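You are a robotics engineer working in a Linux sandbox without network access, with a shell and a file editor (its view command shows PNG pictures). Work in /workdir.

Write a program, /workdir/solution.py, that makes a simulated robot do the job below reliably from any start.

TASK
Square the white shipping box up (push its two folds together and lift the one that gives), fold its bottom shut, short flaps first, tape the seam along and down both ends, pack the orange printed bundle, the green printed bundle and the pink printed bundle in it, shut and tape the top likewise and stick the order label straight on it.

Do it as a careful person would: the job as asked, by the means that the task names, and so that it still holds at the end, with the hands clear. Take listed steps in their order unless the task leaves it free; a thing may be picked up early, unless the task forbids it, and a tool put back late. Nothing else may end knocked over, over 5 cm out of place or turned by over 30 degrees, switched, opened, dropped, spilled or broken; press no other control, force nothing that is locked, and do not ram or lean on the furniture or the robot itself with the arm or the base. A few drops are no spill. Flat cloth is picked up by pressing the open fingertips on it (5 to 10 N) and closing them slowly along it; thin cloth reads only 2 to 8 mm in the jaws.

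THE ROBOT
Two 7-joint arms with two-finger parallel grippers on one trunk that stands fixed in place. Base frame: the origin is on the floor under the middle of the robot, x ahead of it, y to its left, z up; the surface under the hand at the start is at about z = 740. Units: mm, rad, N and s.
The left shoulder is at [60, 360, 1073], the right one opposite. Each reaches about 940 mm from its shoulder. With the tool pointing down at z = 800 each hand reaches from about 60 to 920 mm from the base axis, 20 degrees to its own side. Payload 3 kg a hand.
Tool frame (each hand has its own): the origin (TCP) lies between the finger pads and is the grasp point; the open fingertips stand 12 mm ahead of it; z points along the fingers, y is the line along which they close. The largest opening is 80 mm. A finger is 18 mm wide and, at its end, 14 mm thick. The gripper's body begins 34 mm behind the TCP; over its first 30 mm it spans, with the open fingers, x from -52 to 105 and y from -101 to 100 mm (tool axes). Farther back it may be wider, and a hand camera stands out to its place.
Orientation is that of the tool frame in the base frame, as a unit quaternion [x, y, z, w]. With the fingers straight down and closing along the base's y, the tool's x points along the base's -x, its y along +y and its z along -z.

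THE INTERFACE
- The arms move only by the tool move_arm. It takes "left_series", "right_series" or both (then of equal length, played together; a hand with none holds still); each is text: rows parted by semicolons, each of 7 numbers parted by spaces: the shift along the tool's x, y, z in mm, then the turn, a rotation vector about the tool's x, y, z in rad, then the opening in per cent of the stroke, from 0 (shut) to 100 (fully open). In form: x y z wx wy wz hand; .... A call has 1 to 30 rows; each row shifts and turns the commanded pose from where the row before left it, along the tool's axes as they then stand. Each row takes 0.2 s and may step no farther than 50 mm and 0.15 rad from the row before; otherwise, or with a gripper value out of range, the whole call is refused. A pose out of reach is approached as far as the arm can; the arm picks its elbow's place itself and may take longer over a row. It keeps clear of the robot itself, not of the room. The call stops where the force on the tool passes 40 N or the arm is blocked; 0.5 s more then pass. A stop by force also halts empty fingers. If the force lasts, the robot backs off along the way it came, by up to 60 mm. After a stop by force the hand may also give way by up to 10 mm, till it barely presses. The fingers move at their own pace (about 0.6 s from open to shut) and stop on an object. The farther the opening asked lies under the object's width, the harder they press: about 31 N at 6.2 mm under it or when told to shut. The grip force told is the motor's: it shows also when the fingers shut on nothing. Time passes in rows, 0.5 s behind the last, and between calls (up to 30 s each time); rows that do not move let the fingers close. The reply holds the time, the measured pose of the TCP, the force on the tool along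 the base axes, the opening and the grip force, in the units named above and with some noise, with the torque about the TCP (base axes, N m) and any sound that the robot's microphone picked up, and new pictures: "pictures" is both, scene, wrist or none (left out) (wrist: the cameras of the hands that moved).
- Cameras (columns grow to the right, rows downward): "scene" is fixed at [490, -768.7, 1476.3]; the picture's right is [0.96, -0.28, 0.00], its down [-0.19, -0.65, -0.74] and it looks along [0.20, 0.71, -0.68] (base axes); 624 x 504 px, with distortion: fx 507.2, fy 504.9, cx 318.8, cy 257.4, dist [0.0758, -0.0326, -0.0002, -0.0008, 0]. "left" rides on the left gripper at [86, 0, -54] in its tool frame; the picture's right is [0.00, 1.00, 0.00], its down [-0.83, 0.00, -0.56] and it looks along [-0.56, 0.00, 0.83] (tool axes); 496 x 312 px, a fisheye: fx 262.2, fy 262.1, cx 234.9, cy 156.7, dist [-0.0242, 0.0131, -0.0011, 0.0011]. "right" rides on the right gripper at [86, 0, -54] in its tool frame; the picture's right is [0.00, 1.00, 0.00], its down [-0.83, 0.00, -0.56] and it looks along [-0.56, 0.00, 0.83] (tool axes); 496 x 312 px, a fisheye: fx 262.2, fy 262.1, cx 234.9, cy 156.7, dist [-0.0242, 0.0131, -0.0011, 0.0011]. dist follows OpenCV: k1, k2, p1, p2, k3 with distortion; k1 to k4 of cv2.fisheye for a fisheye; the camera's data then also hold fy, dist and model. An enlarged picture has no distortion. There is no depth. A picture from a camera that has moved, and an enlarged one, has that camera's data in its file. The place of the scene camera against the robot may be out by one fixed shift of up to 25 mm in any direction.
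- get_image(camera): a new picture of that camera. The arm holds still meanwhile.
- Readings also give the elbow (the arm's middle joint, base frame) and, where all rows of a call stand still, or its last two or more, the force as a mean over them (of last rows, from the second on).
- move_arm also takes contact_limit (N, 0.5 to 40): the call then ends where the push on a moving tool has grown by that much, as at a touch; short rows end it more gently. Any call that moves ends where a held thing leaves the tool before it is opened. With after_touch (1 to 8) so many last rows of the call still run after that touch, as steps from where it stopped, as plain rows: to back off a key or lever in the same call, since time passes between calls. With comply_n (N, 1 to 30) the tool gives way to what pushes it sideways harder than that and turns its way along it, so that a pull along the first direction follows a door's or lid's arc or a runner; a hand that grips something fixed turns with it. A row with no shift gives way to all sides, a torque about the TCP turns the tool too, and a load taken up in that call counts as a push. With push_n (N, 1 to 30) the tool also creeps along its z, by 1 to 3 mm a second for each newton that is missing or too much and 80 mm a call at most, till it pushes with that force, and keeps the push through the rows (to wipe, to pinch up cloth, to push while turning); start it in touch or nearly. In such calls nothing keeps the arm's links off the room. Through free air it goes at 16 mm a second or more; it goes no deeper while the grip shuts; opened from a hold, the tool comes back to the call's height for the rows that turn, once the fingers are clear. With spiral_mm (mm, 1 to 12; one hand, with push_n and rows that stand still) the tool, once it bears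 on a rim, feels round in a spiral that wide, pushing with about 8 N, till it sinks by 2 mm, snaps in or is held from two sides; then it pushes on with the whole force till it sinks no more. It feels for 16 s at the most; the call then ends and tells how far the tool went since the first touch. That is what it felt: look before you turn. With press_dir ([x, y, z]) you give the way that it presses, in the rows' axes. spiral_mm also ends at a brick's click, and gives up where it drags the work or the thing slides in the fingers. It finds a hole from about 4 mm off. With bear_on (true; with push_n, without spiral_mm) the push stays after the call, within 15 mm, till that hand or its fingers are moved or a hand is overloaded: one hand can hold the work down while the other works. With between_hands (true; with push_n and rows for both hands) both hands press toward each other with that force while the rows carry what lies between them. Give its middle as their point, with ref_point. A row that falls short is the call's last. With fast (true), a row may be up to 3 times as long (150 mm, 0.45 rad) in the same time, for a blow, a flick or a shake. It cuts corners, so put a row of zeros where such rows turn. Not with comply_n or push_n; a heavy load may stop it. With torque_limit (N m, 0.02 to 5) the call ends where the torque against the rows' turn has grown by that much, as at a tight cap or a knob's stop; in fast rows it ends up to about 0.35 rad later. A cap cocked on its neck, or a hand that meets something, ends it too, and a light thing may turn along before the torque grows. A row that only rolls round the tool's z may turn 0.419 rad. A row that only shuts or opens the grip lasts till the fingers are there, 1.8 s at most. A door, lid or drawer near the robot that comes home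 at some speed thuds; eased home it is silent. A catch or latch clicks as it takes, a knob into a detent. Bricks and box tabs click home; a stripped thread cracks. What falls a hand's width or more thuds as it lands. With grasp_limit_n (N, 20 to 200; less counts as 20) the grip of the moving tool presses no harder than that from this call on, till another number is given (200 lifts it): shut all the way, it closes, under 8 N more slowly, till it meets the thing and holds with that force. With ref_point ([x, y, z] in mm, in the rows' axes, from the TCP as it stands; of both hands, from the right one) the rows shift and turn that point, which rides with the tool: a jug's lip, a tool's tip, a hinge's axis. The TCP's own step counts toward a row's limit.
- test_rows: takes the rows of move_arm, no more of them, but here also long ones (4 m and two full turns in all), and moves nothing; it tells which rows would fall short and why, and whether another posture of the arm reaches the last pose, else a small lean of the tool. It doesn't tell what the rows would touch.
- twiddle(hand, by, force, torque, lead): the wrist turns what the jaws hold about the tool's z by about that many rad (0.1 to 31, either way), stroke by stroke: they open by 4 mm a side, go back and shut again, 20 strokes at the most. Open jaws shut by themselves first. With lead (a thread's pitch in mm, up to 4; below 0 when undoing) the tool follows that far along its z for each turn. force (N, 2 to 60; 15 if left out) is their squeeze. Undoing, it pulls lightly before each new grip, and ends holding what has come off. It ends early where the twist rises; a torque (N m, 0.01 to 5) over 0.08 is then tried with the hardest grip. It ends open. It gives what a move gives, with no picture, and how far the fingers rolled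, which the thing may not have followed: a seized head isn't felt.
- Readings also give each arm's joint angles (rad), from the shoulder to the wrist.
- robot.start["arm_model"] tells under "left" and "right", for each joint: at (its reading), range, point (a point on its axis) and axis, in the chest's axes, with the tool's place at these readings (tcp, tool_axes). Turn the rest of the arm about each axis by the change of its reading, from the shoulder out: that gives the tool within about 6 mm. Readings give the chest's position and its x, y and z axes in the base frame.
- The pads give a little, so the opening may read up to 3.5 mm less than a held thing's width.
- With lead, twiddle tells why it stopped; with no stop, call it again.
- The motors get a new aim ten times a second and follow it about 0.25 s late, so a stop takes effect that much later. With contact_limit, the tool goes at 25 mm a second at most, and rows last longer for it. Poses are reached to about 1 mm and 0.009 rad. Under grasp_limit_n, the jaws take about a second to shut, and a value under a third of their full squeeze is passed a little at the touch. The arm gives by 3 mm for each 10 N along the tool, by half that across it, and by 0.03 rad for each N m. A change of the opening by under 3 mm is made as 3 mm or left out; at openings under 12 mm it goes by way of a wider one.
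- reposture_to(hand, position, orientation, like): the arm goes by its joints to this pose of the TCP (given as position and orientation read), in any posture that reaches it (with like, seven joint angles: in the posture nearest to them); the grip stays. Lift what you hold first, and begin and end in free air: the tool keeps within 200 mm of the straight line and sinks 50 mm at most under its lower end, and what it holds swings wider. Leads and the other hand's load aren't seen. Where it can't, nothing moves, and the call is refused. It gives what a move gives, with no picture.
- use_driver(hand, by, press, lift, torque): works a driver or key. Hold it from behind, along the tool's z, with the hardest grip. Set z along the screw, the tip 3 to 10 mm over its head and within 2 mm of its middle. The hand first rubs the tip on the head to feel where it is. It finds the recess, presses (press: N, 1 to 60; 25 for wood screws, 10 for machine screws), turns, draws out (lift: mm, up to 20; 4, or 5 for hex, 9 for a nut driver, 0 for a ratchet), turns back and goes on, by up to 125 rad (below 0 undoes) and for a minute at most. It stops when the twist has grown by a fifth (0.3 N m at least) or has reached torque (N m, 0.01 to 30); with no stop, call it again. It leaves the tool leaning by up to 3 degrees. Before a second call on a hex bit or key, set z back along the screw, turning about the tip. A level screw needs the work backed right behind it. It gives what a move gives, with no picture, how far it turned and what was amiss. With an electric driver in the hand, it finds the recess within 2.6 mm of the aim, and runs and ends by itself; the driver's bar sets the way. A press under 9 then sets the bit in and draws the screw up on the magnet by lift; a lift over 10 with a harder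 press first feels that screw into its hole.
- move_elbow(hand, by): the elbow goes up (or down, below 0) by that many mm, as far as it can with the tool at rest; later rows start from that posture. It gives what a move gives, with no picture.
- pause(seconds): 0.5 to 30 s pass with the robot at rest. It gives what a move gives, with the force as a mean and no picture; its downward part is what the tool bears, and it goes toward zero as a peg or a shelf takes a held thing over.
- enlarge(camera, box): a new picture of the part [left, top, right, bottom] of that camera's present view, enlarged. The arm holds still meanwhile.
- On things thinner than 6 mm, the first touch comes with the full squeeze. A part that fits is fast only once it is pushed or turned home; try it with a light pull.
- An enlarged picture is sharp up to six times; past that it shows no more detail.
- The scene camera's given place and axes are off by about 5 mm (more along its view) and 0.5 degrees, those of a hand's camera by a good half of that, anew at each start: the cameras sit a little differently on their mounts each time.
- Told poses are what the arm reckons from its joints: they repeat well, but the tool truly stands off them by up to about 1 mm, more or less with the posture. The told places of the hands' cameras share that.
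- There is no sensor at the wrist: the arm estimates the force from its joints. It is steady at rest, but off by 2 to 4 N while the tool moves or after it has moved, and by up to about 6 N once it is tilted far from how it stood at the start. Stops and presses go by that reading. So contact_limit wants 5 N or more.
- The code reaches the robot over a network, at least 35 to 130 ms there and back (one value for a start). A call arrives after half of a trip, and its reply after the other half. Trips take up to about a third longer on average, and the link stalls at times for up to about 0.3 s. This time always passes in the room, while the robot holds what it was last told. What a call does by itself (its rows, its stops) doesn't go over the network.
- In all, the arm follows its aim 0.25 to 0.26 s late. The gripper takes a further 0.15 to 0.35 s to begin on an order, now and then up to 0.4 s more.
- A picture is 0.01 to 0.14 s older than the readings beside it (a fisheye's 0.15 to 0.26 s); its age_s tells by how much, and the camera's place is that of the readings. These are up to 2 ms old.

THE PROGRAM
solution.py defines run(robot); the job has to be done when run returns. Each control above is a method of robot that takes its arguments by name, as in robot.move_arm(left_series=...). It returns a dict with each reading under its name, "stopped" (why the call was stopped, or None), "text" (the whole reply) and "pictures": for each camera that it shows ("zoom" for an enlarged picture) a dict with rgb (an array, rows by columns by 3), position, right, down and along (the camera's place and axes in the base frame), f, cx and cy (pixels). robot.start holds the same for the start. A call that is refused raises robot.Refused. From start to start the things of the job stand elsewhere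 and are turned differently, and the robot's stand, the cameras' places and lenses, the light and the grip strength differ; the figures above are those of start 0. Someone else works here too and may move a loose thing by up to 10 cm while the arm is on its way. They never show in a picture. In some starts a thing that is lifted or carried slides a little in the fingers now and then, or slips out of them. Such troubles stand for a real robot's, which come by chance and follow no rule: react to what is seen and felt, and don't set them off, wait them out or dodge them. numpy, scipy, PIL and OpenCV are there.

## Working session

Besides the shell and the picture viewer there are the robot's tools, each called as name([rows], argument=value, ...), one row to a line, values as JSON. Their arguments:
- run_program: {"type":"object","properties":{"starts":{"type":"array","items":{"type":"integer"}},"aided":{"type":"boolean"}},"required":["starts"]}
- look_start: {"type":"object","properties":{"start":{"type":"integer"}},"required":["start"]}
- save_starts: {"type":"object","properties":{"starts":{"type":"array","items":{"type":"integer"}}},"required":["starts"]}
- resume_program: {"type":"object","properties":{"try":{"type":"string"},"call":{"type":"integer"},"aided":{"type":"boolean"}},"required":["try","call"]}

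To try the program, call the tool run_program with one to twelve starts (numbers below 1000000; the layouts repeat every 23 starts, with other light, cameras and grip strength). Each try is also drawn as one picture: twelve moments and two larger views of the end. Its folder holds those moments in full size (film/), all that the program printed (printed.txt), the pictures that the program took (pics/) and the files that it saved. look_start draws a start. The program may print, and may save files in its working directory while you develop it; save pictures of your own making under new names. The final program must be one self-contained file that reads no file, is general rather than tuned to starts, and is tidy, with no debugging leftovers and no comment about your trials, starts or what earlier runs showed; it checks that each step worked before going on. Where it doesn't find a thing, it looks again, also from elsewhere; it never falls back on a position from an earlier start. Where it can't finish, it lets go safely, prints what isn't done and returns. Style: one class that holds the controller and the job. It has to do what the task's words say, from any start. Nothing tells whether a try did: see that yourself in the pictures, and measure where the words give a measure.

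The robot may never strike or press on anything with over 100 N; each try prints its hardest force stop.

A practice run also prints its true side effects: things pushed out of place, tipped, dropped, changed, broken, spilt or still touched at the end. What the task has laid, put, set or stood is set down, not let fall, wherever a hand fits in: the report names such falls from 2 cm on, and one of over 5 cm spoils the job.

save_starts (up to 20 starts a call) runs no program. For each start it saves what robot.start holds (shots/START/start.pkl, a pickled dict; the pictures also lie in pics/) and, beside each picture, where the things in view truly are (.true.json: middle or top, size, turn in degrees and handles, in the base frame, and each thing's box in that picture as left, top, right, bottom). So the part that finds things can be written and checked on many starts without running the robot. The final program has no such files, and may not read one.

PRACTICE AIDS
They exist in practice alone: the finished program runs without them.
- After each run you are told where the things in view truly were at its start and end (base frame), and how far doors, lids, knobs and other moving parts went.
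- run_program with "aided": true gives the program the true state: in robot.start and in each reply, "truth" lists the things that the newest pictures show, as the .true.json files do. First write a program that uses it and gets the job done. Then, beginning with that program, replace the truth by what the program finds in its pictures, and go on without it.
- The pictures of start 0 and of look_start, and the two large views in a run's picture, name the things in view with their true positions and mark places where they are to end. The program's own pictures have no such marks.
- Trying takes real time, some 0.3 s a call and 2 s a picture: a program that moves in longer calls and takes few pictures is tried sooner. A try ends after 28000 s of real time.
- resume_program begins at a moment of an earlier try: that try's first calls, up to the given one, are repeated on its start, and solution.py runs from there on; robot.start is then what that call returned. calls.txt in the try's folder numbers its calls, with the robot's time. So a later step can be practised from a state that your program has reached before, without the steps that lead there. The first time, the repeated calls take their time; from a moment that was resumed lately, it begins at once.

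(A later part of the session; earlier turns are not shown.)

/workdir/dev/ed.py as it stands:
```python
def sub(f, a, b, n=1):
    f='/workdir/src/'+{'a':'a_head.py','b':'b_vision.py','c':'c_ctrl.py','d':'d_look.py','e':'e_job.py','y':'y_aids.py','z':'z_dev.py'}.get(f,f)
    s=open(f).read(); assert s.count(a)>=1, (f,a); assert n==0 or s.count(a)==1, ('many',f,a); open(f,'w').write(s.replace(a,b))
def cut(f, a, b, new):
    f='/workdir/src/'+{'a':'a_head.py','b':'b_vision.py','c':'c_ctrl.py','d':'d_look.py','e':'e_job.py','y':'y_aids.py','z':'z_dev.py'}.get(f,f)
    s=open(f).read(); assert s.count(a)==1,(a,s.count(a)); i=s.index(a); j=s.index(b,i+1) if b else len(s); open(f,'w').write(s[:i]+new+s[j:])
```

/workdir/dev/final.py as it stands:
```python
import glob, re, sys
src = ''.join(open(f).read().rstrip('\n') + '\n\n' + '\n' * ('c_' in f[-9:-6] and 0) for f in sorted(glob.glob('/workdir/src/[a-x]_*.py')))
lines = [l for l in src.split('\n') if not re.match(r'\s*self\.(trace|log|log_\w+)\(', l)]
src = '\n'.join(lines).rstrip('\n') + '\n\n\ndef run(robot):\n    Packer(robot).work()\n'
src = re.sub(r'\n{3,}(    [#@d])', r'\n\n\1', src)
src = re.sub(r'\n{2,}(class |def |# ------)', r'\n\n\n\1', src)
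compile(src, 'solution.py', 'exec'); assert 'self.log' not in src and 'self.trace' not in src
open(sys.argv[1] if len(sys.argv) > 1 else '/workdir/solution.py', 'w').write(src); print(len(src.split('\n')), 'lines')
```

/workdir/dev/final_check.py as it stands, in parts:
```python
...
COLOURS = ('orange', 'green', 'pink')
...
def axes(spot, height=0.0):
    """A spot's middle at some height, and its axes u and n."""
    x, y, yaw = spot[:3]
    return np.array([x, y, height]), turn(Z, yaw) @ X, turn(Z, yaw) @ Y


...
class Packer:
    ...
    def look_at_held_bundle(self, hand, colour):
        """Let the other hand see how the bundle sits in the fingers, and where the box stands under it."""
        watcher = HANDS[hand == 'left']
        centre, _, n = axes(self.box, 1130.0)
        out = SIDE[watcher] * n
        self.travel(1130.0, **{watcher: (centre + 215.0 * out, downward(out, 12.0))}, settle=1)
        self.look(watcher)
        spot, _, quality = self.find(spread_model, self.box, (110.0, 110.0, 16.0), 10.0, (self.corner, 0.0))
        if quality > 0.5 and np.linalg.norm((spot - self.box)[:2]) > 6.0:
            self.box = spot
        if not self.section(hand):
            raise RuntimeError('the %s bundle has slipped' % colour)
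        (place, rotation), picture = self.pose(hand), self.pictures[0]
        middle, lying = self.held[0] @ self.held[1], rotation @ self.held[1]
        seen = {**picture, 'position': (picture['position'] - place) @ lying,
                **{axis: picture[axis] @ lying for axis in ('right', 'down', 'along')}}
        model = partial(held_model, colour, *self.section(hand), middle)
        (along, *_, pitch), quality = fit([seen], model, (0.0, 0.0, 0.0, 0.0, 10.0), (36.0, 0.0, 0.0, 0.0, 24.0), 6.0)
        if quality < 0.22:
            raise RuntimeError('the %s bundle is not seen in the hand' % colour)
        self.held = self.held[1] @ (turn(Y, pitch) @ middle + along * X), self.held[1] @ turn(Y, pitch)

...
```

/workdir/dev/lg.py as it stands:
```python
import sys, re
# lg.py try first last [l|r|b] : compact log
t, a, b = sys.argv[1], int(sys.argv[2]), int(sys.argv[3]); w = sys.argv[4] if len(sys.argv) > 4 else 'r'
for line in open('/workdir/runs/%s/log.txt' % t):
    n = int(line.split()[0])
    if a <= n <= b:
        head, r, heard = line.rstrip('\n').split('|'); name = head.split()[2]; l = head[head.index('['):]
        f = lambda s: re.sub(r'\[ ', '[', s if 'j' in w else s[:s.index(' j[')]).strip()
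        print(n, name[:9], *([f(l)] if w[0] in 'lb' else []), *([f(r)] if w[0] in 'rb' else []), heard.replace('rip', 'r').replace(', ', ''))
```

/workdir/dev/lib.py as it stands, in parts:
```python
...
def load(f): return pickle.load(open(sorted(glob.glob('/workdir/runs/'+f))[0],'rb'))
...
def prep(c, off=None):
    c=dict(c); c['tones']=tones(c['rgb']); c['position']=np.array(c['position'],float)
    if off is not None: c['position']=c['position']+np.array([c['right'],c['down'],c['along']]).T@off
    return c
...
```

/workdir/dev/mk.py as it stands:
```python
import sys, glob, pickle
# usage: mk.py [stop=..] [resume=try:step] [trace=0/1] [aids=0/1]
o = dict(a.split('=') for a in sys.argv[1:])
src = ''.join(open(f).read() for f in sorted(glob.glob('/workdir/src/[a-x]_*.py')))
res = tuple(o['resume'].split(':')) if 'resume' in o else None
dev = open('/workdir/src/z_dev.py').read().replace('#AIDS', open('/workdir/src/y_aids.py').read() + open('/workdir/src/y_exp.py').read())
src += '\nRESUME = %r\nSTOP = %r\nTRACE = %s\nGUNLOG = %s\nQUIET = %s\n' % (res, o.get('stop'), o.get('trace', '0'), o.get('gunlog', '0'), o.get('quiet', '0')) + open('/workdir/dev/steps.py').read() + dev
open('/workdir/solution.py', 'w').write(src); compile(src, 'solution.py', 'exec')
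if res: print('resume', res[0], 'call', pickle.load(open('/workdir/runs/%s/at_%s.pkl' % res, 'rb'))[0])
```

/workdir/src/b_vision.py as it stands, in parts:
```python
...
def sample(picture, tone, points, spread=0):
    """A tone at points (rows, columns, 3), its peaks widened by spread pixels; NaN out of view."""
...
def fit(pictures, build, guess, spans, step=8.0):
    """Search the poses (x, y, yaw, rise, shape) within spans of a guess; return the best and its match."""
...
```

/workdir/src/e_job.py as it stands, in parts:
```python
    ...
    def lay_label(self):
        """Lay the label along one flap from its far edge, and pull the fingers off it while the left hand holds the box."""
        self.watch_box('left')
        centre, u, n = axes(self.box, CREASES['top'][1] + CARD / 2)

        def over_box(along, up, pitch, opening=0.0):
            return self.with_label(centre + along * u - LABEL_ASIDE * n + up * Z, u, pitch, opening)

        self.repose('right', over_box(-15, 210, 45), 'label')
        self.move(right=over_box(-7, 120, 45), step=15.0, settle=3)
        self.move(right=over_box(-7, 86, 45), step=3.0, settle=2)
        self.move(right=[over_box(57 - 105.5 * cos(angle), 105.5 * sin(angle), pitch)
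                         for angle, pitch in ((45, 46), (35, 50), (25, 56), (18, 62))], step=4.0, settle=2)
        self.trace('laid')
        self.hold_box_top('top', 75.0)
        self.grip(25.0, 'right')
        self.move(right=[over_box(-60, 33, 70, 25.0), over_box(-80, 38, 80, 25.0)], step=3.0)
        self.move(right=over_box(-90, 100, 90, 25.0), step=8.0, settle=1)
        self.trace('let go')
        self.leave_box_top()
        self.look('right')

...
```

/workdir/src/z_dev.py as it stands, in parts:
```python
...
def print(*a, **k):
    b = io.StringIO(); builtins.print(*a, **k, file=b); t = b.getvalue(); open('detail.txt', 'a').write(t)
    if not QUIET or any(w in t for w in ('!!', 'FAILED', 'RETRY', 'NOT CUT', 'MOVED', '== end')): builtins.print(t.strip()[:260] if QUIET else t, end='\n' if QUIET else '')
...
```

```bash
cd /workdir/dev && cat > tmp_a.py <<'E'
from lib import *
O={c:[] for c in COLOURS}
for f in sorted(glob.glob('/workdir/runs/0[789]*/v*_look_at.pkl')):
    d=pickle.load(open(f,'rb')); T=d['truth']; h=list(d['pictures'])[0]; P=None
    for c in COLOURS:
        t=T.get(c+' printed bundle')
        if t and abs(t['centre'][2]-754)<1.5 and t['tilt']<5 and np.linalg.norm(np.array(d['reading'][h+'_position'][:2])+[50,0]-t['centre'][:2])<45:
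            P=P or [prep(d['pictures'][h])]; pose,q=fit(P,partial(bundle_model,c),[*t['centre'][:2],t['yaw'],0,0],[16,16,8,0,0])
            cc,u,n=axes(pose,768); lev=np.nanmean(sample(P[0],c,cc+np.array([[[-114],[114]]])*u))
            O[c].append((round(float(q),2),round(float(lev),1),f[14:25]))
for c in COLOURS: print(c,len(O[c]),sorted(O[c])[:5])
E
python3 tmp_a.py
```

```text
orange 46 [(0.45, 1.1, '088_start3/'), (0.57, 1.1, '094_start3/'), (0.68, 1.1, '088_start3/'), (0.69, 1.2, '072_start3/'), (0.72, 2.4, '088_start3/')]
green 49 [(0.59, 2.8, '090_start19'), (0.59, 2.9, '088_start19'), (0.59, 2.9, '091_start19'), (0.59, 2.9, '092_start19'), (0.81, 2.9, '072_start7/')]
pink 43 [(0.83, 4.9, '084_start16'), (0.83, 4.9, '088_start16'), (0.99, 4.2, '088_start8/'), (0.99, 4.3, '088_start8/'), (0.99, 4.3, '094_start8/')]
```

```bash
cd /workdir/dev && cat > tmp_e.py <<'E'
from ed import *
sub('d', "if quality < 0.22:", "if quality < 0.18:")
sub('e', '"""Lay the label along one flap from its far edge, and pull the fingers off it while the left hand holds the box."""', '"""Lay the label along one flap from its far edge; hold the box while the fingers pull off the glue."""')
E
python3 tmp_e.py; cd ..; python3 dev/final.py dev/final_check.py; awk 'length>120{print FILENAME": "FNR": "length}' dev/final_check.py; python3 dev/mk.py trace=0 quiet=1
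```

```text
1567 lines
```

run_program(starts=[43,44,45,46,47,48,49,50,51,52], aided=true)

```text
start 43: the program ran to its end; ended at 1057 s after 393 calls; force stops 0; side effects: none; picture: runs/106_start43/film.png
truly, at the start (base frame, mm): white shipping box middle [650.0, 159.0, 742.0], turned -66.0 degrees; orange printed bundle middle [795.0, 350.0, 754.0], turned -2.0 degrees; white shipping box inside top [614.0, 143.0, 823.0], turned -66.0 degrees; green printed bundle middle [734.0, 437.0, 754.0], turned 10.0 degrees; pink printed bundle middle [742.0, 565.0, 754.0], turned 14.0 degrees; order label middle [896.0, -387.0, 815.0], turned -117.0 degrees; white shipping box back bottom flap middle [638.0, -22.0, 751.0], turned to 0.0 degrees (shut 90.0, open 0.0); white shipping box front bottom flap middle [572.0, 123.0, 742.0], turned to 0.0 degrees (shut 90.0, open 0.0); white shipping box left bottom flap middle [552.0, 175.0, 748.0], turned to 0.0 degrees (shut 90.0, open 0.0); white shipping box back wall middle [716.0, 14.0, 751.0], turned to 178.0 degrees (shut 90.0, open 0.0); white shipping box left wall middle [627.0, 209.0, 748.0], turned to 2.0 degrees (shut 90.0, open 0.0); red tape gun middle [733.0, -215.0, 769.0], turned -3.0 degrees; white shipping box back top flap middle [795.0, 49.0, 751.0], turned to 0.0 degrees (shut 90.0, open 0.0); white shipping box left top flap middle [702.0, 243.0, 748.0], turned to 0.0 degrees (shut 90.0, open 0.0); white shipping box front top flap middle [729.0, 195.0, 742.0], turned to 0.0 degrees (shut 90.0, open 0.0)
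truly, at the end (base frame, mm): white shipping box middle [627.0, -41.0, 787.0], turned 168.0 degrees; order label middle [635.0, 2.0, 835.0], turned -102.0 degrees; white shipping box right top flap middle [549.0, 61.0, 829.0], turned to 89.9 degrees (shut 90.0, open 0.0); white shipping box back top flap middle [650.0, 80.0, 833.0], turned to 90.2 degrees (shut 90.0, open 0.0); white shipping box back wall middle [658.0, 120.0, 787.0], turned to 91.3 degrees (shut 90.0, open 0.0); white shipping box right wall middle [509.0, 69.0, 787.0], turned to 88.7 degrees (shut 90.0, open 0.0); white shipping box front top flap middle [635.0, -1.0, 833.0], turned to 90.1 degrees (shut 90.0, open 0.0); red tape gun middle [736.0, -215.0, 769.0], turned -2.0 degrees
truly, parts that move: white shipping box back bottom flap turns from 90 (shut) to 0 (open) degrees: 0 at the start, -0.1 to 90.5 on the way, 90 at the end; white shipping box front bottom flap turns from 90 (shut) to 0 (open) degrees: 0 at the start, 0 to 90.4 on the way, 90 at the end; white shipping box left bottom flap turns from 90 (shut) to 0 (open) degrees: 0 at the start, 0 to 153.1 on the way, 89.7 at the end; white shipping box back wall turns from 90 (shut) to 0 (open) degrees: 178 at the start, 45 to 178 on the way, 91.3 at the end; white shipping box left wall turns from 90 (shut) to 0 (open) degrees: 2 at the start, 2 to 135 on the way, 88.7 at the end; white shipping box back top flap turns from 90 (shut) to 0 (open) degrees: 0 at the start, -146.3 to 90.3 on the way, 90.2 at the end; white shipping box left top flap turns from 90 (shut) to 0 (open) degrees: 0 at the start, 0 to 125.2 on the way, 89.9 at the end; white shipping box front top flap turns from 90 (shut) to 0 (open) degrees: 0 at the start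, -149.3 to 90.3 on the way, 90.1 at the end
== end 393 {'left': (0.8, 'j4', 392), 'right': (0.81, 'j4', 393)}

start 44: the program ran to its end; ended at 1050 s after 395 calls; force stops 0; side effects: none; picture: runs/106_start44/film.png
truly, at the start (base frame, mm): white shipping box middle [703.0, 137.0, 742.0], turned -87.0 degrees; orange printed bundle middle [804.0, 373.0, 754.0], turned -171.0 degrees; white shipping box inside top [663.0, 135.0, 823.0], turned -87.0 degrees; green printed bundle middle [850.0, 547.0, 754.0], turned -170.0 degrees; pink printed bundle middle [789.0, 459.0, 754.0], turned 4.0 degrees; order label middle [880.0, -433.0, 815.0], turned -87.0 degrees; white shipping box back bottom flap middle [624.0, -27.0, 751.0], turned to 0.0 degrees (shut 90.0, open 0.0); white shipping box back wall middle [710.0, -23.0, 751.0], turned to 178.0 degrees (shut 90.0, open 0.0); red tape gun middle [803.0, -258.0, 769.0], turned -10.0 degrees; white shipping box back top flap middle [796.0, -19.0, 751.0], turned to 0.0 degrees (shut 90.0, open 0.0); white shipping box left bottom flap middle [618.0, 188.0, 748.0], turned to 0.0 degrees (shut 90.0, open 0.0); white shipping box left wall middle [700.0, 192.0, 748.0], turned to 2.0 degrees (shut 90.0, open 0.0); white shipping box front bottom flap middle [616.0, 133.0, 742.0], turned to 0.0 degrees (shut 90.0, open 0.0); white shipping box left top flap middle [783.0, 196.0, 748.0], turned to 0.0 degrees (shut 90.0, open 0.0); white shipping box front top flap middle [789.0, 141.0, 742.0], turned to 0.0 degrees (shut 90.0, open 0.0); label feeder middle [906.0, -432.0, 777.0], turned -87.0 degrees
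truly, at the end (base frame, mm): white shipping box middle [669.0, -92.0, 787.0], turned 165.0 degrees; order label middle [676.0, -47.0, 835.0], turned -105.0 degrees; white shipping box front top flap middle [679.0, -53.0, 833.0], turned to 90.1 degrees (shut 90.0, open 0.0); white shipping box right top flap middle [595.0, 13.0, 829.0], turned to 89.9 degrees (shut 90.0, open 0.0); white shipping box back top flap middle [697.0, 28.0, 833.0], turned to 90.2 degrees (shut 90.0, open 0.0); white shipping box right wall middle [556.0, 22.0, 787.0], turned to 89.0 degrees (shut 90.0, open 0.0)
truly, parts that move: white shipping box back bottom flap turns from 90 (shut) to 0 (open) degrees: 0 at the start, -0.3 to 90.4 on the way, 90 at the end; white shipping box back wall turns from 90 (shut) to 0 (open) degrees: 178 at the start, 45 to 178 on the way, 91 at the end; white shipping box back top flap turns from 90 (shut) to 0 (open) degrees: 0 at the start, -143.6 to 90.3 on the way, 90.2 at the end; white shipping box left bottom flap turns from 90 (shut) to 0 (open) degrees: 0 at the start, 0 to 152.1 on the way, 89.7 at the end; white shipping box left wall turns from 90 (shut) to 0 (open) degrees: 2 at the start, 2 to 135 on the way, 89 at the end; white shipping box front bottom flap turns from 90 (shut) to 0 (open) degrees: 0 at the start, -0.1 to 90.4 on the way, 90 at the end; white shipping box left top flap turns from 90 (shut) to 0 (open) degrees: 0 at the start, 0 to 123.2 on the way, 89.9 at the end; white shipping box front top flap turns from 90 (shut) to 0 (open) degrees: 0 at the start, -150.2 to 90.3 on the way, 90.1 at the end
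== end 395 {'left': (0.8, 'j4', 394), 'right': (0.81, 'j4', 395)}

start 45: the program ran to its end; ended at 1138 s after 434 calls; force stops 0; side effects: none; picture: runs/106_start45/film.png
truly, at the start (base frame, mm): orange printed bundle middle [723.0, 264.0, 754.0], turned -8.0 degrees; white shipping box inside top [714.0, 75.0, 823.0], turned -91.0 degrees; green printed bundle middle [734.0, 340.0, 754.0], turned -1.0 degrees; pink printed bundle middle [716.0, 411.0, 754.0], turned 4.0 degrees; order label middle [820.0, -483.0, 815.0], turned -113.0 degrees; white shipping box right bottom flap middle [666.0, -139.0, 745.0], turned to -0.0 degrees (shut 90.0, open 0.0); white shipping box back bottom flap middle [663.0, -83.0, 751.0], turned to 0.0 degrees (shut 90.0, open 0.0); red tape gun middle [712.0, -311.0, 769.0], turned 9.0 degrees; white shipping box back wall middle [750.0, -86.0, 751.0], turned to 178.0 degrees (shut 90.0, open 0.0); white shipping box back top flap middle [836.0, -88.0, 751.0], turned to 0.0 degrees (shut 90.0, open 0.0); white shipping box left bottom flap middle [672.0, 131.0, 748.0], turned to 0.0 degrees (shut 90.0, open 0.0); white shipping box front bottom flap middle [667.0, 76.0, 742.0], turned to 0.0 degrees (shut 90.0, open 0.0)
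truly, at the end (base frame, mm): white shipping box middle [638.0, -102.0, 787.0], turned 169.0 degrees; order label middle [640.0, -57.0, 835.0], turned -101.0 degrees; white shipping box front top flap middle [646.0, -63.0, 833.0], turned to 90.2 degrees (shut 90.0, open 0.0); white shipping box right top flap middle [560.0, -3.0, 829.0], turned to 89.9 degrees (shut 90.0, open 0.0); red tape gun middle [721.0, -310.0, 769.0], turned 11.0 degrees; white shipping box back top flap middle [662.0, 18.0, 833.0], turned to 90.2 degrees (shut 90.0, open 0.0); white shipping box back wall middle [670.0, 58.0, 787.0], turned to 90.3 degrees (shut 90.0, open 0.0)
truly, parts that move: white shipping box right bottom flap turns from 90 (shut) to 0 (open) degrees: -0 at the start, -0 to 149.6 on the way, 89.7 at the end; white shipping box back bottom flap turns from 90 (shut) to 0 (open) degrees: 0 at the start, -0.3 to 90.4 on the way, 90 at the end; white shipping box back wall turns from 90 (shut) to 0 (open) degrees: 178 at the start, 45 to 178 on the way, 90.3 at the end; white shipping box back top flap turns from 90 (shut) to 0 (open) degrees: 0 at the start, -144.3 to 90.3 on the way, 90.2 at the end; white shipping box left bottom flap turns from 90 (shut) to 0 (open) degrees: 0 at the start, 0 to 152.9 on the way, 89.8 at the end; white shipping box front bottom flap turns from 90 (shut) to 0 (open) degrees: 0 at the start, 0 to 90.4 on the way, 90 at the end; white shipping box left wall turns from 90 (shut) to 0 (open) degrees: 2 at the start, 2 to 135 on the way, 89.7 at the end; white shipping box left top flap turns from 90 (shut) to 0 (open) degrees: 0 at the start, 0 to 123.3 on the way, 89.9 at the end
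!! call 207 stopped in row 4 (left hand): the held thing left the tool; the commanded pose is now the measured one []
RETRY lay_in stopped in row 4 (left hand): the held thing left the tool; the commanded pose is now the measured one;
!! call 230 stopped in row 10 (left hand): the held thing left the tool; the commanded pose is now the measured one []
!! thud at 230
RETRY lay_in stopped in row 10 (left hand): the held thing left the tool; the commanded pose is now the measured one;
== end 434 {'left': (0.8, 'j4', 433), 'right': (0.81, 'j4', 434)}

start 46: the program ran to its end; ended at 1146 s after 412 calls; force stops 1, the hardest at 40 N; side effects: none; picture: runs/106_start46/film.png
truly, at the start (base frame, mm): white shipping box middle [703.0, 70.0, 742.0], turned -90.0 degrees; orange printed bundle middle [728.0, 265.0, 754.0], turned 1.0 degrees; white shipping box inside top [663.0, 70.0, 823.0], turned -90.0 degrees; green printed bundle middle [734.0, 340.0, 754.0], turned -1.0 degrees; pink printed bundle middle [692.0, 502.0, 754.0], turned 147.0 degrees; order label middle [773.0, -465.0, 815.0], turned -90.0 degrees; red tape gun middle [742.0, -326.0, 769.0], turned 2.0 degrees; white shipping box back bottom flap middle [617.0, -90.0, 751.0], turned to 0.0 degrees (shut 90.0, open 0.0); white shipping box back wall middle [703.0, -90.0, 751.0], turned to 178.0 degrees (shut 90.0, open 0.0); white shipping box back top flap middle [789.0, -90.0, 751.0], turned to 0.0 degrees (shut 90.0, open 0.0); label feeder middle [799.0, -465.0, 777.0], turned -90.0 degrees; white shipping box left bottom flap middle [621.0, 125.0, 748.0], turned to 0.0 degrees (shut 90.0, open 0.0); white shipping box front bottom flap middle [617.0, 70.0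, 742.0], turned to 0.0 degrees (shut 90.0, open 0.0)
truly, at the end (base frame, mm): white shipping box middle [631.0, -103.0, 787.0], turned 166.0 degrees; order label middle [643.0, -57.0, 835.0], turned -105.0 degrees; white shipping box front top flap middle [641.0, -64.0, 833.0], turned to 90.2 degrees (shut 90.0, open 0.0); white shipping box right top flap middle [558.0, -1.0, 829.0], turned to 89.9 degrees (shut 90.0, open 0.0); red tape gun middle [720.0, -291.0, 769.0], turned 2.0 degrees; white shipping box back top flap middle [662.0, 16.0, 833.0], turned to 90.2 degrees (shut 90.0, open 0.0); white shipping box back wall middle [672.0, 55.0, 787.0], turned to 89.7 degrees (shut 90.0, open 0.0); white shipping box right wall middle [519.0, 10.0, 787.0], turned to 90.3 degrees (shut 90.0, open 0.0)
truly, parts that move: white shipping box back bottom flap turns from 90 (shut) to 0 (open) degrees: 0 at the start, 0 to 90.4 on the way, 89.8 at the end; white shipping box back wall turns from 90 (shut) to 0 (open) degrees: 178 at the start, 45 to 178 on the way, 89.7 at the end; white shipping box back top flap turns from 90 (shut) to 0 (open) degrees: 0 at the start, -144.3 to 90.3 on the way, 90.2 at the end; white shipping box left bottom flap turns from 90 (shut) to 0 (open) degrees: 0 at the start, 0 to 151.4 on the way, 89.7 at the end; white shipping box front bottom flap turns from 90 (shut) to 0 (open) degrees: 0 at the start, 0 to 90.4 on the way, 90 at the end; white shipping box left wall turns from 90 (shut) to 0 (open) degrees: 2 at the start, 2 to 135 on the way, 90.3 at the end; white shipping box left top flap turns from 90 (shut) to 0 (open) degrees: 0 at the start, 0 to 128.2 on the way, 89.9 at the end; white shipping box front top flap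 turns from 90 (shut) to 0 (open) degrees: 0 at the start, -154.7 to 90.3 on the way, 90.2 at the end
!! call 175 stopped in row 14 (right hand): the force on the tool passed its limit at 40 N (the readings are from after the stop); the commanded pose is now the measured one []
RETRY turn_over stopped in row 14 (right hand): the force on the tool passed its limit at 40 N (the readings are from after the stop); the commanded pose is now the measured one;
== end 412 {'left': (0.81, 'j4', 412), 'right': (0.81, 'j4', 412)}

start 47: the program ran to its end; ended at 1042 s after 397 calls; force stops 0; side effects: none; picture: runs/106_start47/film.png
truly, at the start (base frame, mm): orange printed bundle middle [696.0, 145.0, 754.0], turned 5.0 degrees; white shipping box inside top [615.0, -69.0, 823.0], turned -96.0 degrees; green printed bundle middle [728.0, 234.0, 754.0], turned -3.0 degrees; pink printed bundle middle [723.0, 315.0, 754.0], turned 6.0 degrees; order label middle [711.0, -589.0, 815.0], turned -100.0 degrees; white shipping box back bottom flap middle [552.0, -223.0, 751.0], turned to 0.0 degrees (shut 90.0, open 0.0); white shipping box right bottom flap middle [550.0, -278.0, 745.0], turned to -0.0 degrees (shut 90.0, open 0.0); white shipping box back wall middle [638.0, -232.0, 751.0], turned to 178.0 degrees (shut 90.0, open 0.0); white shipping box right wall middle [632.0, -287.0, 745.0], turned to 2.0 degrees (shut 90.0, open 0.0); white shipping box right top flap middle [714.0, -295.0, 745.0], turned to -0.0 degrees (shut 90.0, open 0.0); white shipping box back top flap middle [724.0, -241.0, 751.0], turned to 0.0 degrees (shut 90.0, open 0.0); white shipping box left bottom flap middle [578.0, -10.0, 748.0], turned to 0.0 degrees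 (shut 90.0, open 0.0); white shipping box front bottom flap middle [569.0, -64.0, 742.0], turned to 0.0 degrees (shut 90.0, open 0.0); white shipping box left wall middle [660.0, -18.0, 748.0], turned to 2.0 degrees (shut 90.0, open 0.0); red tape gun middle [795.0, -412.0, 769.0], turned -2.0 degrees; white shipping box front top flap middle [740.0, -82.0, 742.0], turned to 0.0 degrees (shut 90.0, open 0.0)
truly, at the end (base frame, mm): white shipping box middle [625.0, -184.0, 787.0], turned 162.0 degrees; order label middle [640.0, -142.0, 835.0], turned -107.0 degrees; white shipping box front top flap middle [637.0, -145.0, 833.0], turned to 90.2 degrees (shut 90.0, open 0.0); white shipping box right top flap middle [558.0, -76.0, 829.0], turned to 89.9 degrees (shut 90.0, open 0.0); white shipping box back top flap middle [661.0, -66.0, 833.0], turned to 90.2 degrees (shut 90.0, open 0.0); white shipping box left top flap middle [740.0, -136.0, 829.0], turned to 89.9 degrees (shut 90.0, open 0.0); white shipping box right wall middle [519.0, -63.0, 787.0], turned to 89.2 degrees (shut 90.0, open 0.0)
truly, parts that move: white shipping box back bottom flap turns from 90 (shut) to 0 (open) degrees: 0 at the start, -0.2 to 90.4 on the way, 89.8 at the end; white shipping box right bottom flap turns from 90 (shut) to 0 (open) degrees: -0 at the start, -0 to 151.7 on the way, 89.7 at the end; white shipping box back wall turns from 90 (shut) to 0 (open) degrees: 178 at the start, 45 to 178 on the way, 90.8 at the end; white shipping box right wall turns from 90 (shut) to 0 (open) degrees: 2 at the start, 2 to 135 on the way, 89.2 at the end; white shipping box right top flap turns from 90 (shut) to 0 (open) degrees: -0 at the start, -0 to 125.8 on the way, 89.9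 at the end; white shipping box back top flap turns from 90 (shut) to 0 (open) degrees: 0 at the start, -143.8 to 90.3 on the way, 90.2 at the end; white shipping box left bottom flap turns from 90 (shut) to 0 (open) degrees: 0 at the start, 0 to 153.2 on the way, 89.7 at the end; white shipping box front bottom flap turns from 90 (shut) to 0 (open) degrees: 0 at the start, 0 to 90.5 on the way, 90 at the end
== end 397 {'left': (0.81, 'j4', 397), 'right': (0.8, 'j4', 397)}

start 48: the program ran to its end; ended at 1066 s after 417 calls; force stops 0; side effects: none; picture: runs/106_start48/film.png
truly, at the start (base frame, mm): white shipping box middle [724.0, 63.0, 742.0], turned -93.0 degrees; orange printed bundle middle [747.0, 253.0, 754.0], turned -5.0 degrees; white shipping box inside top [685.0, 65.0, 823.0], turned -93.0 degrees; green printed bundle middle [790.0, 336.0, 754.0], turned 5.0 degrees; pink printed bundle middle [821.0, 405.0, 754.0], turned -180.0 degrees; order label middle [797.0, -504.0, 815.0], turned -75.0 degrees; red tape gun middle [751.0, -307.0, 769.0], turned 5.0 degrees; white shipping box right bottom flap middle [632.0, -148.0, 745.0], turned to -0.0 degrees (shut 90.0, open 0.0); white shipping box back bottom flap middle [631.0, -93.0, 751.0], turned to 0.0 degrees (shut 90.0, open 0.0); white shipping box back wall middle [717.0, -97.0, 751.0], turned to 178.0 degrees (shut 90.0, open 0.0); white shipping box back top flap middle [803.0, -101.0, 751.0], turned to 0.0 degrees (shut 90.0, open 0.0); label feeder middle [822.0, -497.0, 777.0], turned -75.0 degrees; white shipping box front bottom flap middle [638.0, 67.0, 742.0], turned to 0.0 degrees (shut 90.0, open 0.0); white shipping box front top flap middle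 [810.0, 59.0, 742.0], turned to 0.0 degrees (shut 90.0, open 0.0); white shipping box left bottom flap middle [644.0, 122.0, 748.0], turned to 0.0 degrees (shut 90.0, open 0.0); white shipping box left wall middle [727.0, 118.0, 748.0], turned to 2.0 degrees (shut 90.0, open 0.0)
truly, at the end (base frame, mm): white shipping box middle [639.0, -125.0, 787.0], turned 169.0 degrees; order label middle [642.0, -82.0, 835.0], turned -101.0 degrees; white shipping box front top flap middle [646.0, -85.0, 833.0], turned to 90.2 degrees (shut 90.0, open 0.0); white shipping box right top flap middle [558.0, -25.0, 829.0], turned to 89.9 degrees (shut 90.0, open 0.0); white shipping box back top flap middle [659.0, -3.0, 833.0], turned to 90.2 degrees (shut 90.0, open 0.0); white shipping box right wall middle [518.0, -18.0, 787.0], turned to 88.9 degrees (shut 90.0, open 0.0); red tape gun middle [754.0, -306.0, 769.0], turned 6.0 degrees; white shipping box left top flap middle [747.0, -63.0, 829.0], turned to 89.9 degrees (shut 90.0, open 0.0)
truly, parts that move: white shipping box right bottom flap turns from 90 (shut) to 0 (open) degrees: -0 at the start, -0 to 149.1 on the way, 89.7 at the end; white shipping box back bottom flap turns from 90 (shut) to 0 (open) degrees: 0 at the start, -0.1 to 90.3 on the way, 90 at the end; white shipping box back wall turns from 90 (shut) to 0 (open) degrees: 178 at the start, 45 to 178 on the way, 91.1 at the end; white shipping box back top flap turns from 90 (shut) to 0 (open) degrees: 0 at the start, -145.2 to 90.3 on the way, 90.2 at the end; white shipping box front bottom flap turns from 90 (shut) to 0 (open) degrees: 0 at the start, 0 to 90.4 on the way, 90 at the end; white shipping box front top flap turns from 90 (shut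) to 0 (open) degrees: 0 at the start, -148.3 to 90.3 on the way, 90.2 at the end; white shipping box left bottom flap turns from 90 (shut) to 0 (open) degrees: 0 at the start, 0 to 152.1 on the way, 89.7 at the end; white shipping box left wall turns from 90 (shut) to 0 (open) degrees: 2 at the start, 2 to 135 on the way, 88.9 at the end
!! call 210 stopped in row 9 (left hand): the held thing left the tool; the commanded pose is now the measured one []
!! thud at 210
RETRY lay_in stopped in row 9 (left hand): the held thing left the tool; the commanded pose is now the measured one;
green v23 0.96 e[-1  0  0] MOVED [ -44.  -125.6   -5.7]
== end 417 {'left': (0.81, 'j4', 417), 'right': (0.81, 'j4', 417)}

start 49: the program ran to its end; ended at 1120 s after 430 calls; force stops 0; side effects: none; picture: runs/106_start49/film.png
truly, at the start (base frame, mm): white shipping box middle [673.0, 49.0, 742.0], turned -89.0 degrees; orange printed bundle middle [853.0, -87.0, 754.0], turned -90.0 degrees; white shipping box inside top [633.0, 48.0, 823.0], turned -89.0 degrees; green printed bundle middle [749.0, 271.0, 754.0], turned -165.0 degrees; pink printed bundle middle [842.0, 438.0, 754.0], turned -11.0 degrees; order label middle [691.0, -555.0, 815.0], turned -67.0 degrees; white shipping box back bottom flap middle [589.0, -112.0, 751.0], turned to 0.0 degrees (shut 90.0, open 0.0); white shipping box back wall middle [675.0, -111.0, 751.0], turned to 178.0 degrees (shut 90.0, open 0.0); white shipping box left bottom flap middle [589.0, 103.0, 748.0], turned to 0.0 degrees (shut 90.0, open 0.0); white shipping box left wall middle [672.0, 104.0, 748.0], turned to 2.0 degrees (shut 90.0, open 0.0); white shipping box left top flap middle [754.0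, 105.0, 748.0], turned to 0.0 degrees (shut 90.0, open 0.0); white shipping box front bottom flap middle [586.0, 48.0, 742.0], turned to 0.0 degrees (shut 90.0, open 0.0); red tape gun middle [742.0, -357.0, 769.0], turned -1.0 degrees; white shipping box back top flap middle [762.0, -110.0, 751.0], turned to 0.0 degrees (shut 90.0, open 0.0); white shipping box front top flap middle [759.0, 50.0, 742.0], turned to 0.0 degrees (shut 90.0, open 0.0)
truly, at the end (base frame, mm): white shipping box middle [647.0, -41.0, 787.0], turned 172.0 degrees; order label middle [647.0, 3.0, 835.0], turned -97.0 degrees; white shipping box right top flap middle [561.0, 55.0, 829.0], turned to 89.9 degrees (shut 90.0, open 0.0); white shipping box back top flap middle [660.0, 81.0, 833.0], turned to 90.2 degrees (shut 90.0, open 0.0); white shipping box back wall middle [666.0, 122.0, 787.0], turned to 91.5 degrees (shut 90.0, open 0.0); white shipping box right wall middle [521.0, 60.0, 787.0], turned to 88.5 degrees (shut 90.0, open 0.0); red tape gun middle [743.0, -338.0, 769.0], turned -2.0 degrees; white shipping box front top flap middle [653.0, -1.0, 833.0], turned to 90.2 degrees (shut 90.0, open 0.0)
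truly, parts that move: white shipping box back bottom flap turns from 90 (shut) to 0 (open) degrees: 0 at the start, 0 to 90.4 on the way, 90 at the end; white shipping box back wall turns from 90 (shut) to 0 (open) degrees: 178 at the start, 45 to 178 on the way, 91.5 at the end; white shipping box left bottom flap turns from 90 (shut) to 0 (open) degrees: 0 at the start, 0 to 153 on the way, 89.7 at the end; white shipping box left wall turns from 90 (shut) to 0 (open) degrees: 2 at the start, 2 to 135 on the way, 88.5 at the end; white shipping box left top flap turns from 90 (shut) to 0 (open) degrees: 0 at the start, -0.3 to 127.3 on the way, 89.9 at the end; white shipping box front bottom flap turns from 90 (shut) to 0 (open) degrees: 0 at the start, 0 to 90.4 on the way, 90 at the end; white shipping box back top flap turns from 90 (shut) to 0 (open) degrees: 0 at the start, -147.2 to 90.3 on the way, 90.2 at the end; white shipping box front top flap turns from 90 (shut) to 0 (open) degrees: 0 at the start, -152 to 90.3 on the way, 90.2 at the end
RETRY lay_in stopped in row 20 (left hand): the force on the tool changed by as much as was asked; the commanded pose now lies on the row's line, as far along as the tool got;
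green v25 0.98 e[1 0 0] MOVED [60.2 48.  -2.8]
== end 430 {'left': (0.81, 'j4', 430), 'right': (0.8, 'j4', 430)}

start 50: the program ran to its end; ended at 1198 s after 468 calls; force stops 0; side effects: none; picture: runs/106_start50/film.png
truly, at the start (base frame, mm): white shipping box middle [670.0, 129.0, 742.0], turned -94.0 degrees; orange printed bundle middle [731.0, 357.0, 754.0], turned -2.0 degrees; white shipping box inside top [631.0, 132.0, 823.0], turned -94.0 degrees; green printed bundle middle [729.0, 480.0, 754.0], turned 0.0 degrees; pink printed bundle middle [709.0, 568.0, 754.0], turned -179.0 degrees; order label middle [833.0, -398.0, 815.0], turned -78.0 degrees; white shipping box back bottom flap middle [572.0, -23.0, 751.0], turned to 0.0 degrees (shut 90.0, open 0.0); white shipping box back wall middle [658.0, -30.0, 751.0], turned to 178.0 degrees (shut 90.0, open 0.0); white shipping box back top flap middle [744.0, -37.0, 751.0], turned to 0.0 degrees (shut 90.0, open 0.0); white shipping box front bottom flap middle [584.0, 136.0, 742.0], turned to 0.0 degrees (shut 90.0, open 0.0); white shipping box left bottom flap middle [592.0, 191.0, 748.0], turned to 0.0 degrees (shut 90.0, open 0.0); white shipping box left wall middle [674.0, 184.0, 748.0], turned to 2.0 degrees (shut 90.0, open 0.0); white shipping box front top flap middle [756.0, 123.0, 742.0], turned to 0.0 degrees (shut 90.0, open 0.0); white shipping box left top flap middle [757.0, 178.0, 748.0], turned to 0.0 degrees (shut 90.0, open 0.0); red tape gun middle [803.0, -233.0, 769.0], turned -3.0 degrees
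truly, at the end (base frame, mm): white shipping box middle [637.0, -76.0, 787.0], turned 170.0 degrees; order label middle [645.0, -33.0, 835.0], turned -99.0 degrees; white shipping box right top flap middle [555.0, 22.0, 829.0], turned to 89.7 degrees (shut 90.0, open 0.0); white shipping box back top flap middle [655.0, 46.0, 833.0], turned to 89.9 degrees (shut 90.0, open 0.0); white shipping box front top flap middle [644.0, -36.0, 833.0], turned to 89.7 degrees (shut 90.0, open 0.0); white shipping box back wall middle [662.0, 86.0, 787.0], turned to 91.2 degrees (shut 90.0, open 0.0); white shipping box right wall middle [515.0, 28.0, 787.0], turned to 88.8 degrees (shut 90.0, open 0.0)
truly, parts that move: white shipping box back bottom flap turns from 90 (shut) to 0 (open) degrees: 0 at the start, 0 to 90.4 on the way, 90 at the end; white shipping box back wall turns from 90 (shut) to 0 (open) degrees: 178 at the start, 45 to 178 on the way, 91.2 at the end; white shipping box back top flap turns from 90 (shut) to 0 (open) degrees: 0 at the start, -146.8 to 90.3 on the way, 89.9 at the end; white shipping box front bottom flap turns from 90 (shut) to 0 (open) degrees: 0 at the start, -0.3 to 90.4 on the way, 90 at the end; white shipping box left bottom flap turns from 90 (shut) to 0 (open) degrees: 0 at the start, 0 to 152.6 on the way, 89.7 at the end; white shipping box left wall turns from 90 (shut) to 0 (open) degrees: 2 at the start, 2 to 135 on the way, 88.8 at the end; white shipping box front top flap turns from 90 (shut) to 0 (open) degrees: 0 at the start, -150.3 to 90.3 on the way, 89.7 at the end; white shipping box left top flap turns from 90 (shut) to 0 (open) degrees: 0 at the start, 0 to 118.4 on the way, 89.7 at the end
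!! call 191 stopped in row 4 (left hand): the held thing left the tool; the commanded pose is now the measured one []
RETRY lay_in stopped in row 4 (left hand): the held thing left the tool; the commanded pose is now the measured one;
!! call 260 stopped in row 7 (left hand): the held thing left the tool; the commanded pose is now the measured one []
RETRY lay_in stopped in row 7 (left hand): the held thing left the tool; the commanded pose is now the measured one;
pink v28 0.09 0.25 0.62 e[ 1 -1  0] MOVED [-25.  -26.4   1.4]
!! call 338 stopped in row 23 (right hand): the held thing left the tool; the commanded pose is now the measured one []
!! thud at 338
gun v37 0.99 [ 735. -399.   54.] MOVED [  24.9 -174.2   58.3]
== end 468 {'left': (0.8, 'j4', 467), 'right': (0.81, 'j4', 468)}

start 51: the program ran to its end; ended at 1047 s after 391 calls; force stops 0; side effects: none; picture: runs/106_start51/film.png
truly, at the start (base frame, mm): white shipping box middle [680.0, 23.0, 742.0], turned -74.0 degrees; orange printed bundle middle [897.0, 216.0, 754.0], turned 180.0 degrees; white shipping box inside top [642.0, 12.0, 823.0], turned -74.0 degrees; green printed bundle middle [805.0, 300.0, 754.0], turned 4.0 degrees; pink printed bundle middle [834.0, 398.0, 754.0], turned 165.0 degrees; order label middle [875.0, -541.0, 815.0], turned -110.0 degrees; white shipping box back bottom flap middle [641.0, -154.0, 751.0], turned to 0.0 degrees (shut 90.0, open 0.0); white shipping box back wall middle [724.0, -130.0, 751.0], turned to 178.0 degrees (shut 90.0, open 0.0); white shipping box left wall middle [664.0, 76.0, 748.0], turned to 2.0 degrees (shut 90.0, open 0.0); white shipping box left bottom flap middle [585.0, 54.0, 748.0], turned to 0.0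 degrees (shut 90.0, open 0.0); white shipping box front bottom flap middle [597.0, 0.0, 742.0], turned to 0.0 degrees (shut 90.0, open 0.0); white shipping box left top flap middle [744.0, 99.0, 748.0], turned to 0.0 degrees (shut 90.0, open 0.0); red tape gun middle [773.0, -357.0, 769.0], turned 2.0 degrees; white shipping box back top flap middle [807.0, -106.0, 751.0], turned to 0.0 degrees (shut 90.0, open 0.0); white shipping box front top flap middle [763.0, 47.0, 742.0], turned to 0.0 degrees (shut 90.0, open 0.0)
truly, at the end (base frame, mm): white shipping box middle [656.0, -148.0, 787.0], turned 164.0 degrees; order label middle [668.0, -107.0, 835.0], turned -106.0 degrees; white shipping box front top flap middle [667.0, -109.0, 833.0], turned to 90.2 degrees (shut 90.0, open 0.0); white shipping box right top flap middle [586.0, -43.0, 829.0], turned to 89.9 degrees (shut 90.0, open 0.0); white shipping box back top flap middle [689.0, -30.0, 833.0], turned to 90.2 degrees (shut 90.0, open 0.0); white shipping box right wall middle [547.0, -32.0, 787.0], turned to 89.5 degrees (shut 90.0, open 0.0); white shipping box left top flap middle [770.0, -96.0, 829.0], turned to 89.9 degrees (shut 90.0, open 0.0)
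truly, parts that move: white shipping box back bottom flap turns from 90 (shut) to 0 (open) degrees: 0 at the start, -0.2 to 90.4 on the way, 90 at the end; white shipping box back wall turns from 90 (shut) to 0 (open) degrees: 178 at the start, 45 to 178 on the way, 90.5 at the end; white shipping box left wall turns from 90 (shut) to 0 (open) degrees: 2 at the start, 2 to 135 on the way, 89.5 at the end; white shipping box left bottom flap turns from 90 (shut) to 0 (open) degrees: 0 at the start, 0 to 153.9 on the way, 89.7 at the end; white shipping box front bottom flap turns from 90 (shut) to 0 (open) degrees: 0 at the start, -0.3 to 90.5 on the way, 90 at the end; white shipping box left top flap turns from 90 (shut) to 0 (open) degrees: 0 at the start, 0 to 123.2 on the way, 89.9 at the end; white shipping box back top flap turns from 90 (shut) to 0 (open) degrees: 0 at the start, -143.5 to 90.3 on the way, 90.2 at the end; white shipping box front top flap turns from 90 (shut) to 0 (open) degrees: 0 at the start, -147.9 to 90.3 on the way, 90.2 at the end
== end 391 {'left': (0.81, 'j4', 391), 'right': (0.81, 'j4', 391)}

start 52: the program ran to its end; ended at 1106 s after 420 calls; force stops 0; side effects: none; picture: runs/106_start52/film.png
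truly, at the start (base frame, mm): white shipping box middle [753.0, 70.0, 742.0], turned -90.0 degrees; orange printed bundle middle [778.0, 265.0, 754.0], turned 1.0 degrees; white shipping box inside top [713.0, 70.0, 823.0], turned -90.0 degrees; green printed bundle middle [784.0, 340.0, 754.0], turned -1.0 degrees; pink printed bundle middle [742.0, 463.0, 754.0], turned -19.0 degrees; order label middle [823.0, -465.0, 815.0], turned -90.0 degrees; white shipping box back bottom flap middle [667.0, -90.0, 751.0], turned to 0.0 degrees (shut 90.0, open 0.0); white shipping box back wall middle [753.0, -90.0, 751.0], turned to 178.0 degrees (shut 90.0, open 0.0); red tape gun middle [792.0, -326.0, 769.0], turned 2.0 degrees; white shipping box back top flap middle [839.0, -90.0, 751.0], turned to 0.0 degrees (shut 90.0, open 0.0); white shipping box front bottom flap middle [667.0, 70.0, 742.0], turned to 0.0 degrees (shut 90.0, open 0.0); white shipping box left bottom flap middle [671.0, 125.0, 748.0], turned to 0.0 degrees (shut 90.0, open 0.0); white shipping box left wall middle [753.0, 125.0, 748.0], turned to 2.0 degrees (shut 90.0, open 0.0); white shipping box front top flap middle [839.0, 70.0, 742.0], turned to 0.0 degrees (shut 90.0, open 0.0); label feeder middle [849.0, -465.0, 777.0], turned -90.0 degrees; white shipping box left top flap middle [835.0, 125.0, 748.0], turned to 0.0 degrees (shut 90.0, open 0.0)
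truly, at the end (base frame, mm): white shipping box middle [667.0, -119.0, 787.0], turned 166.0 degrees; order label middle [672.0, -76.0, 835.0], turned -103.0 degrees; white shipping box front top flap middle [677.0, -80.0, 833.0], turned to 90.2 degrees (shut 90.0, open 0.0); white shipping box right top flap middle [591.0, -15.0, 829.0], turned to 89.9 degrees (shut 90.0, open 0.0)
truly, parts that move: white shipping box back bottom flap turns from 90 (shut) to 0 (open) degrees: 0 at the start, 0 to 90.4 on the way, 89.6 at the end; white shipping box back wall turns from 90 (shut) to 0 (open) degrees: 178 at the start, 45 to 178 on the way, 91.9 at the end; white shipping box back top flap turns from 90 (shut) to 0 (open) degrees: 0 at the start, -150.3 to 90.3 on the way, 90.2 at the end; white shipping box front bottom flap turns from 90 (shut) to 0 (open) degrees: 0 at the start, 0 to 90.4 on the way, 90 at the end; white shipping box left bottom flap turns from 90 (shut) to 0 (open) degrees: 0 at the start, 0 to 151.2 on the way, 89.7 at the end; white shipping box left wall turns from 90 (shut) to 0 (open) degrees: 2 at the start, 2 to 135 on the way, 88.1 at the end; white shipping box front top flap turns from 90 (shut) to 0 (open) degrees: 0 at the start, -147.5 to 90.3 on the way, 90.2 at the end; white shipping box left top flap turns from 90 (shut) to 0 (open) degrees: 0 at the start, 0 to 127.4 on the way, 89.9 at the end
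RETRY lay_in stopped in row 21 (left hand): the force on the tool changed by as much as was asked; the commanded pose now lies on the row's line, as far along as the tool got;
green v24 0.97 e[0 0 0] MOVED [-30.  -54.8  -2.3]
== end 420 {'left': (0.81, 'j4', 420), 'right': (0.8, 'j4', 420)}
```

```bash
cd /workdir && ls && ls src dev && python3 dev/lg.py 106_start46 170 182 b
```

```text
dev
pics
runs
shots
solution.py
src
src_bak_0450
start0
dev:
R.pkl
base.py
c1.py
dry.py
ed.py
ends.py
final.py
final_100.py
final_check.py
final_old.py
k1.py
k2.py
k20.py
k21.py
k22.py
k23.py
k3.py
k4.py
k5.py
k6.py
lay.py
layouts.pkl
lg.py
lib.py
mk.py
mkstate.py
mont.py
pk.py
show.py
steps.py
t1.py
t10.py
t11.py
t12.py
t13.py
t14.py
t15.py
t16.py
t17.py
t2.py
t3.py
t4.py
t5.py
t6.py
t7.py
t8.py
t9.py
tmp_a.py
tmp_e.py
y_exp_ends.py
y_exp_head.py

src:
a_head.py
b_vision.py
c_ctrl.py
d_look.py
e_job.py
y_aids.py
y_exp.py
z_dev.py
170 turn_over [682 82 849] f[3. -0.1 -2.9] w60 [632 -141 849] f[-0.9 0.5 0.5] w60  
171 turn_over [680 67 848] f[4.8 10.2 -2.7] w60 [636 -126 848] f[-4. -9.9 0. ] w60  
172 turn_over [681 67 930] f[4.9 11.6 -2.6] w60 [637 -125 929] f[-4.3 -11.3 -1.2] w60  
173 turn_over [680 66 932] f[1.7 11.1 -2.6] w60 [638 -126 932] f[0.3 -10.9 -1.8] w60  
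174 turn_over [680 68 934] f[2.9 11.6 -1.4] w60 [638 -126 933] f[0.5 -12.1 1.4] w60  
175 turn_over [680 67 813] f[2.9 0.7 -2.7] w60 [637 -126 812] f[-0.4 0.4 0.5] w60  
176 unclamp [680 67 805] f[2.9 -0.2 -0.8] w60 [637 -127 807] f[0.3 0.5 0.2] w60  
177 unclamp [680 107 804] f[1.9 -0.2 -2.1] w60 [636 -166 807] f[-0.2 3.3 0.2] w60  
178 let_go [680 107 805] f[2.3 -0.3 -2.1] w60 [636 -167 807] f[-0.7 3.2 0.6] w60  
179 rise [680 107 1100] f[2.1 -0.1 -0.3] w60 [638 -165 1100] f[-0.4 0.5 -0.7] w60  
180 repose [519 300 1131] f[-0.7 -1.3 -2.2] w60 [637 -165 1100] f[-0.4 0.1 0.1] w60  
181 repose [520 300 1130] f[-0.5 -1.6 -0.7] w60 [520 -300 1130] f[3.1 2.3 1.3] w60  
182 travel [678 55 1097] f[0.6 0.9 -2.4] w60 [640 -113 1100] f[1.7 -0.5 1.9] w60  
```

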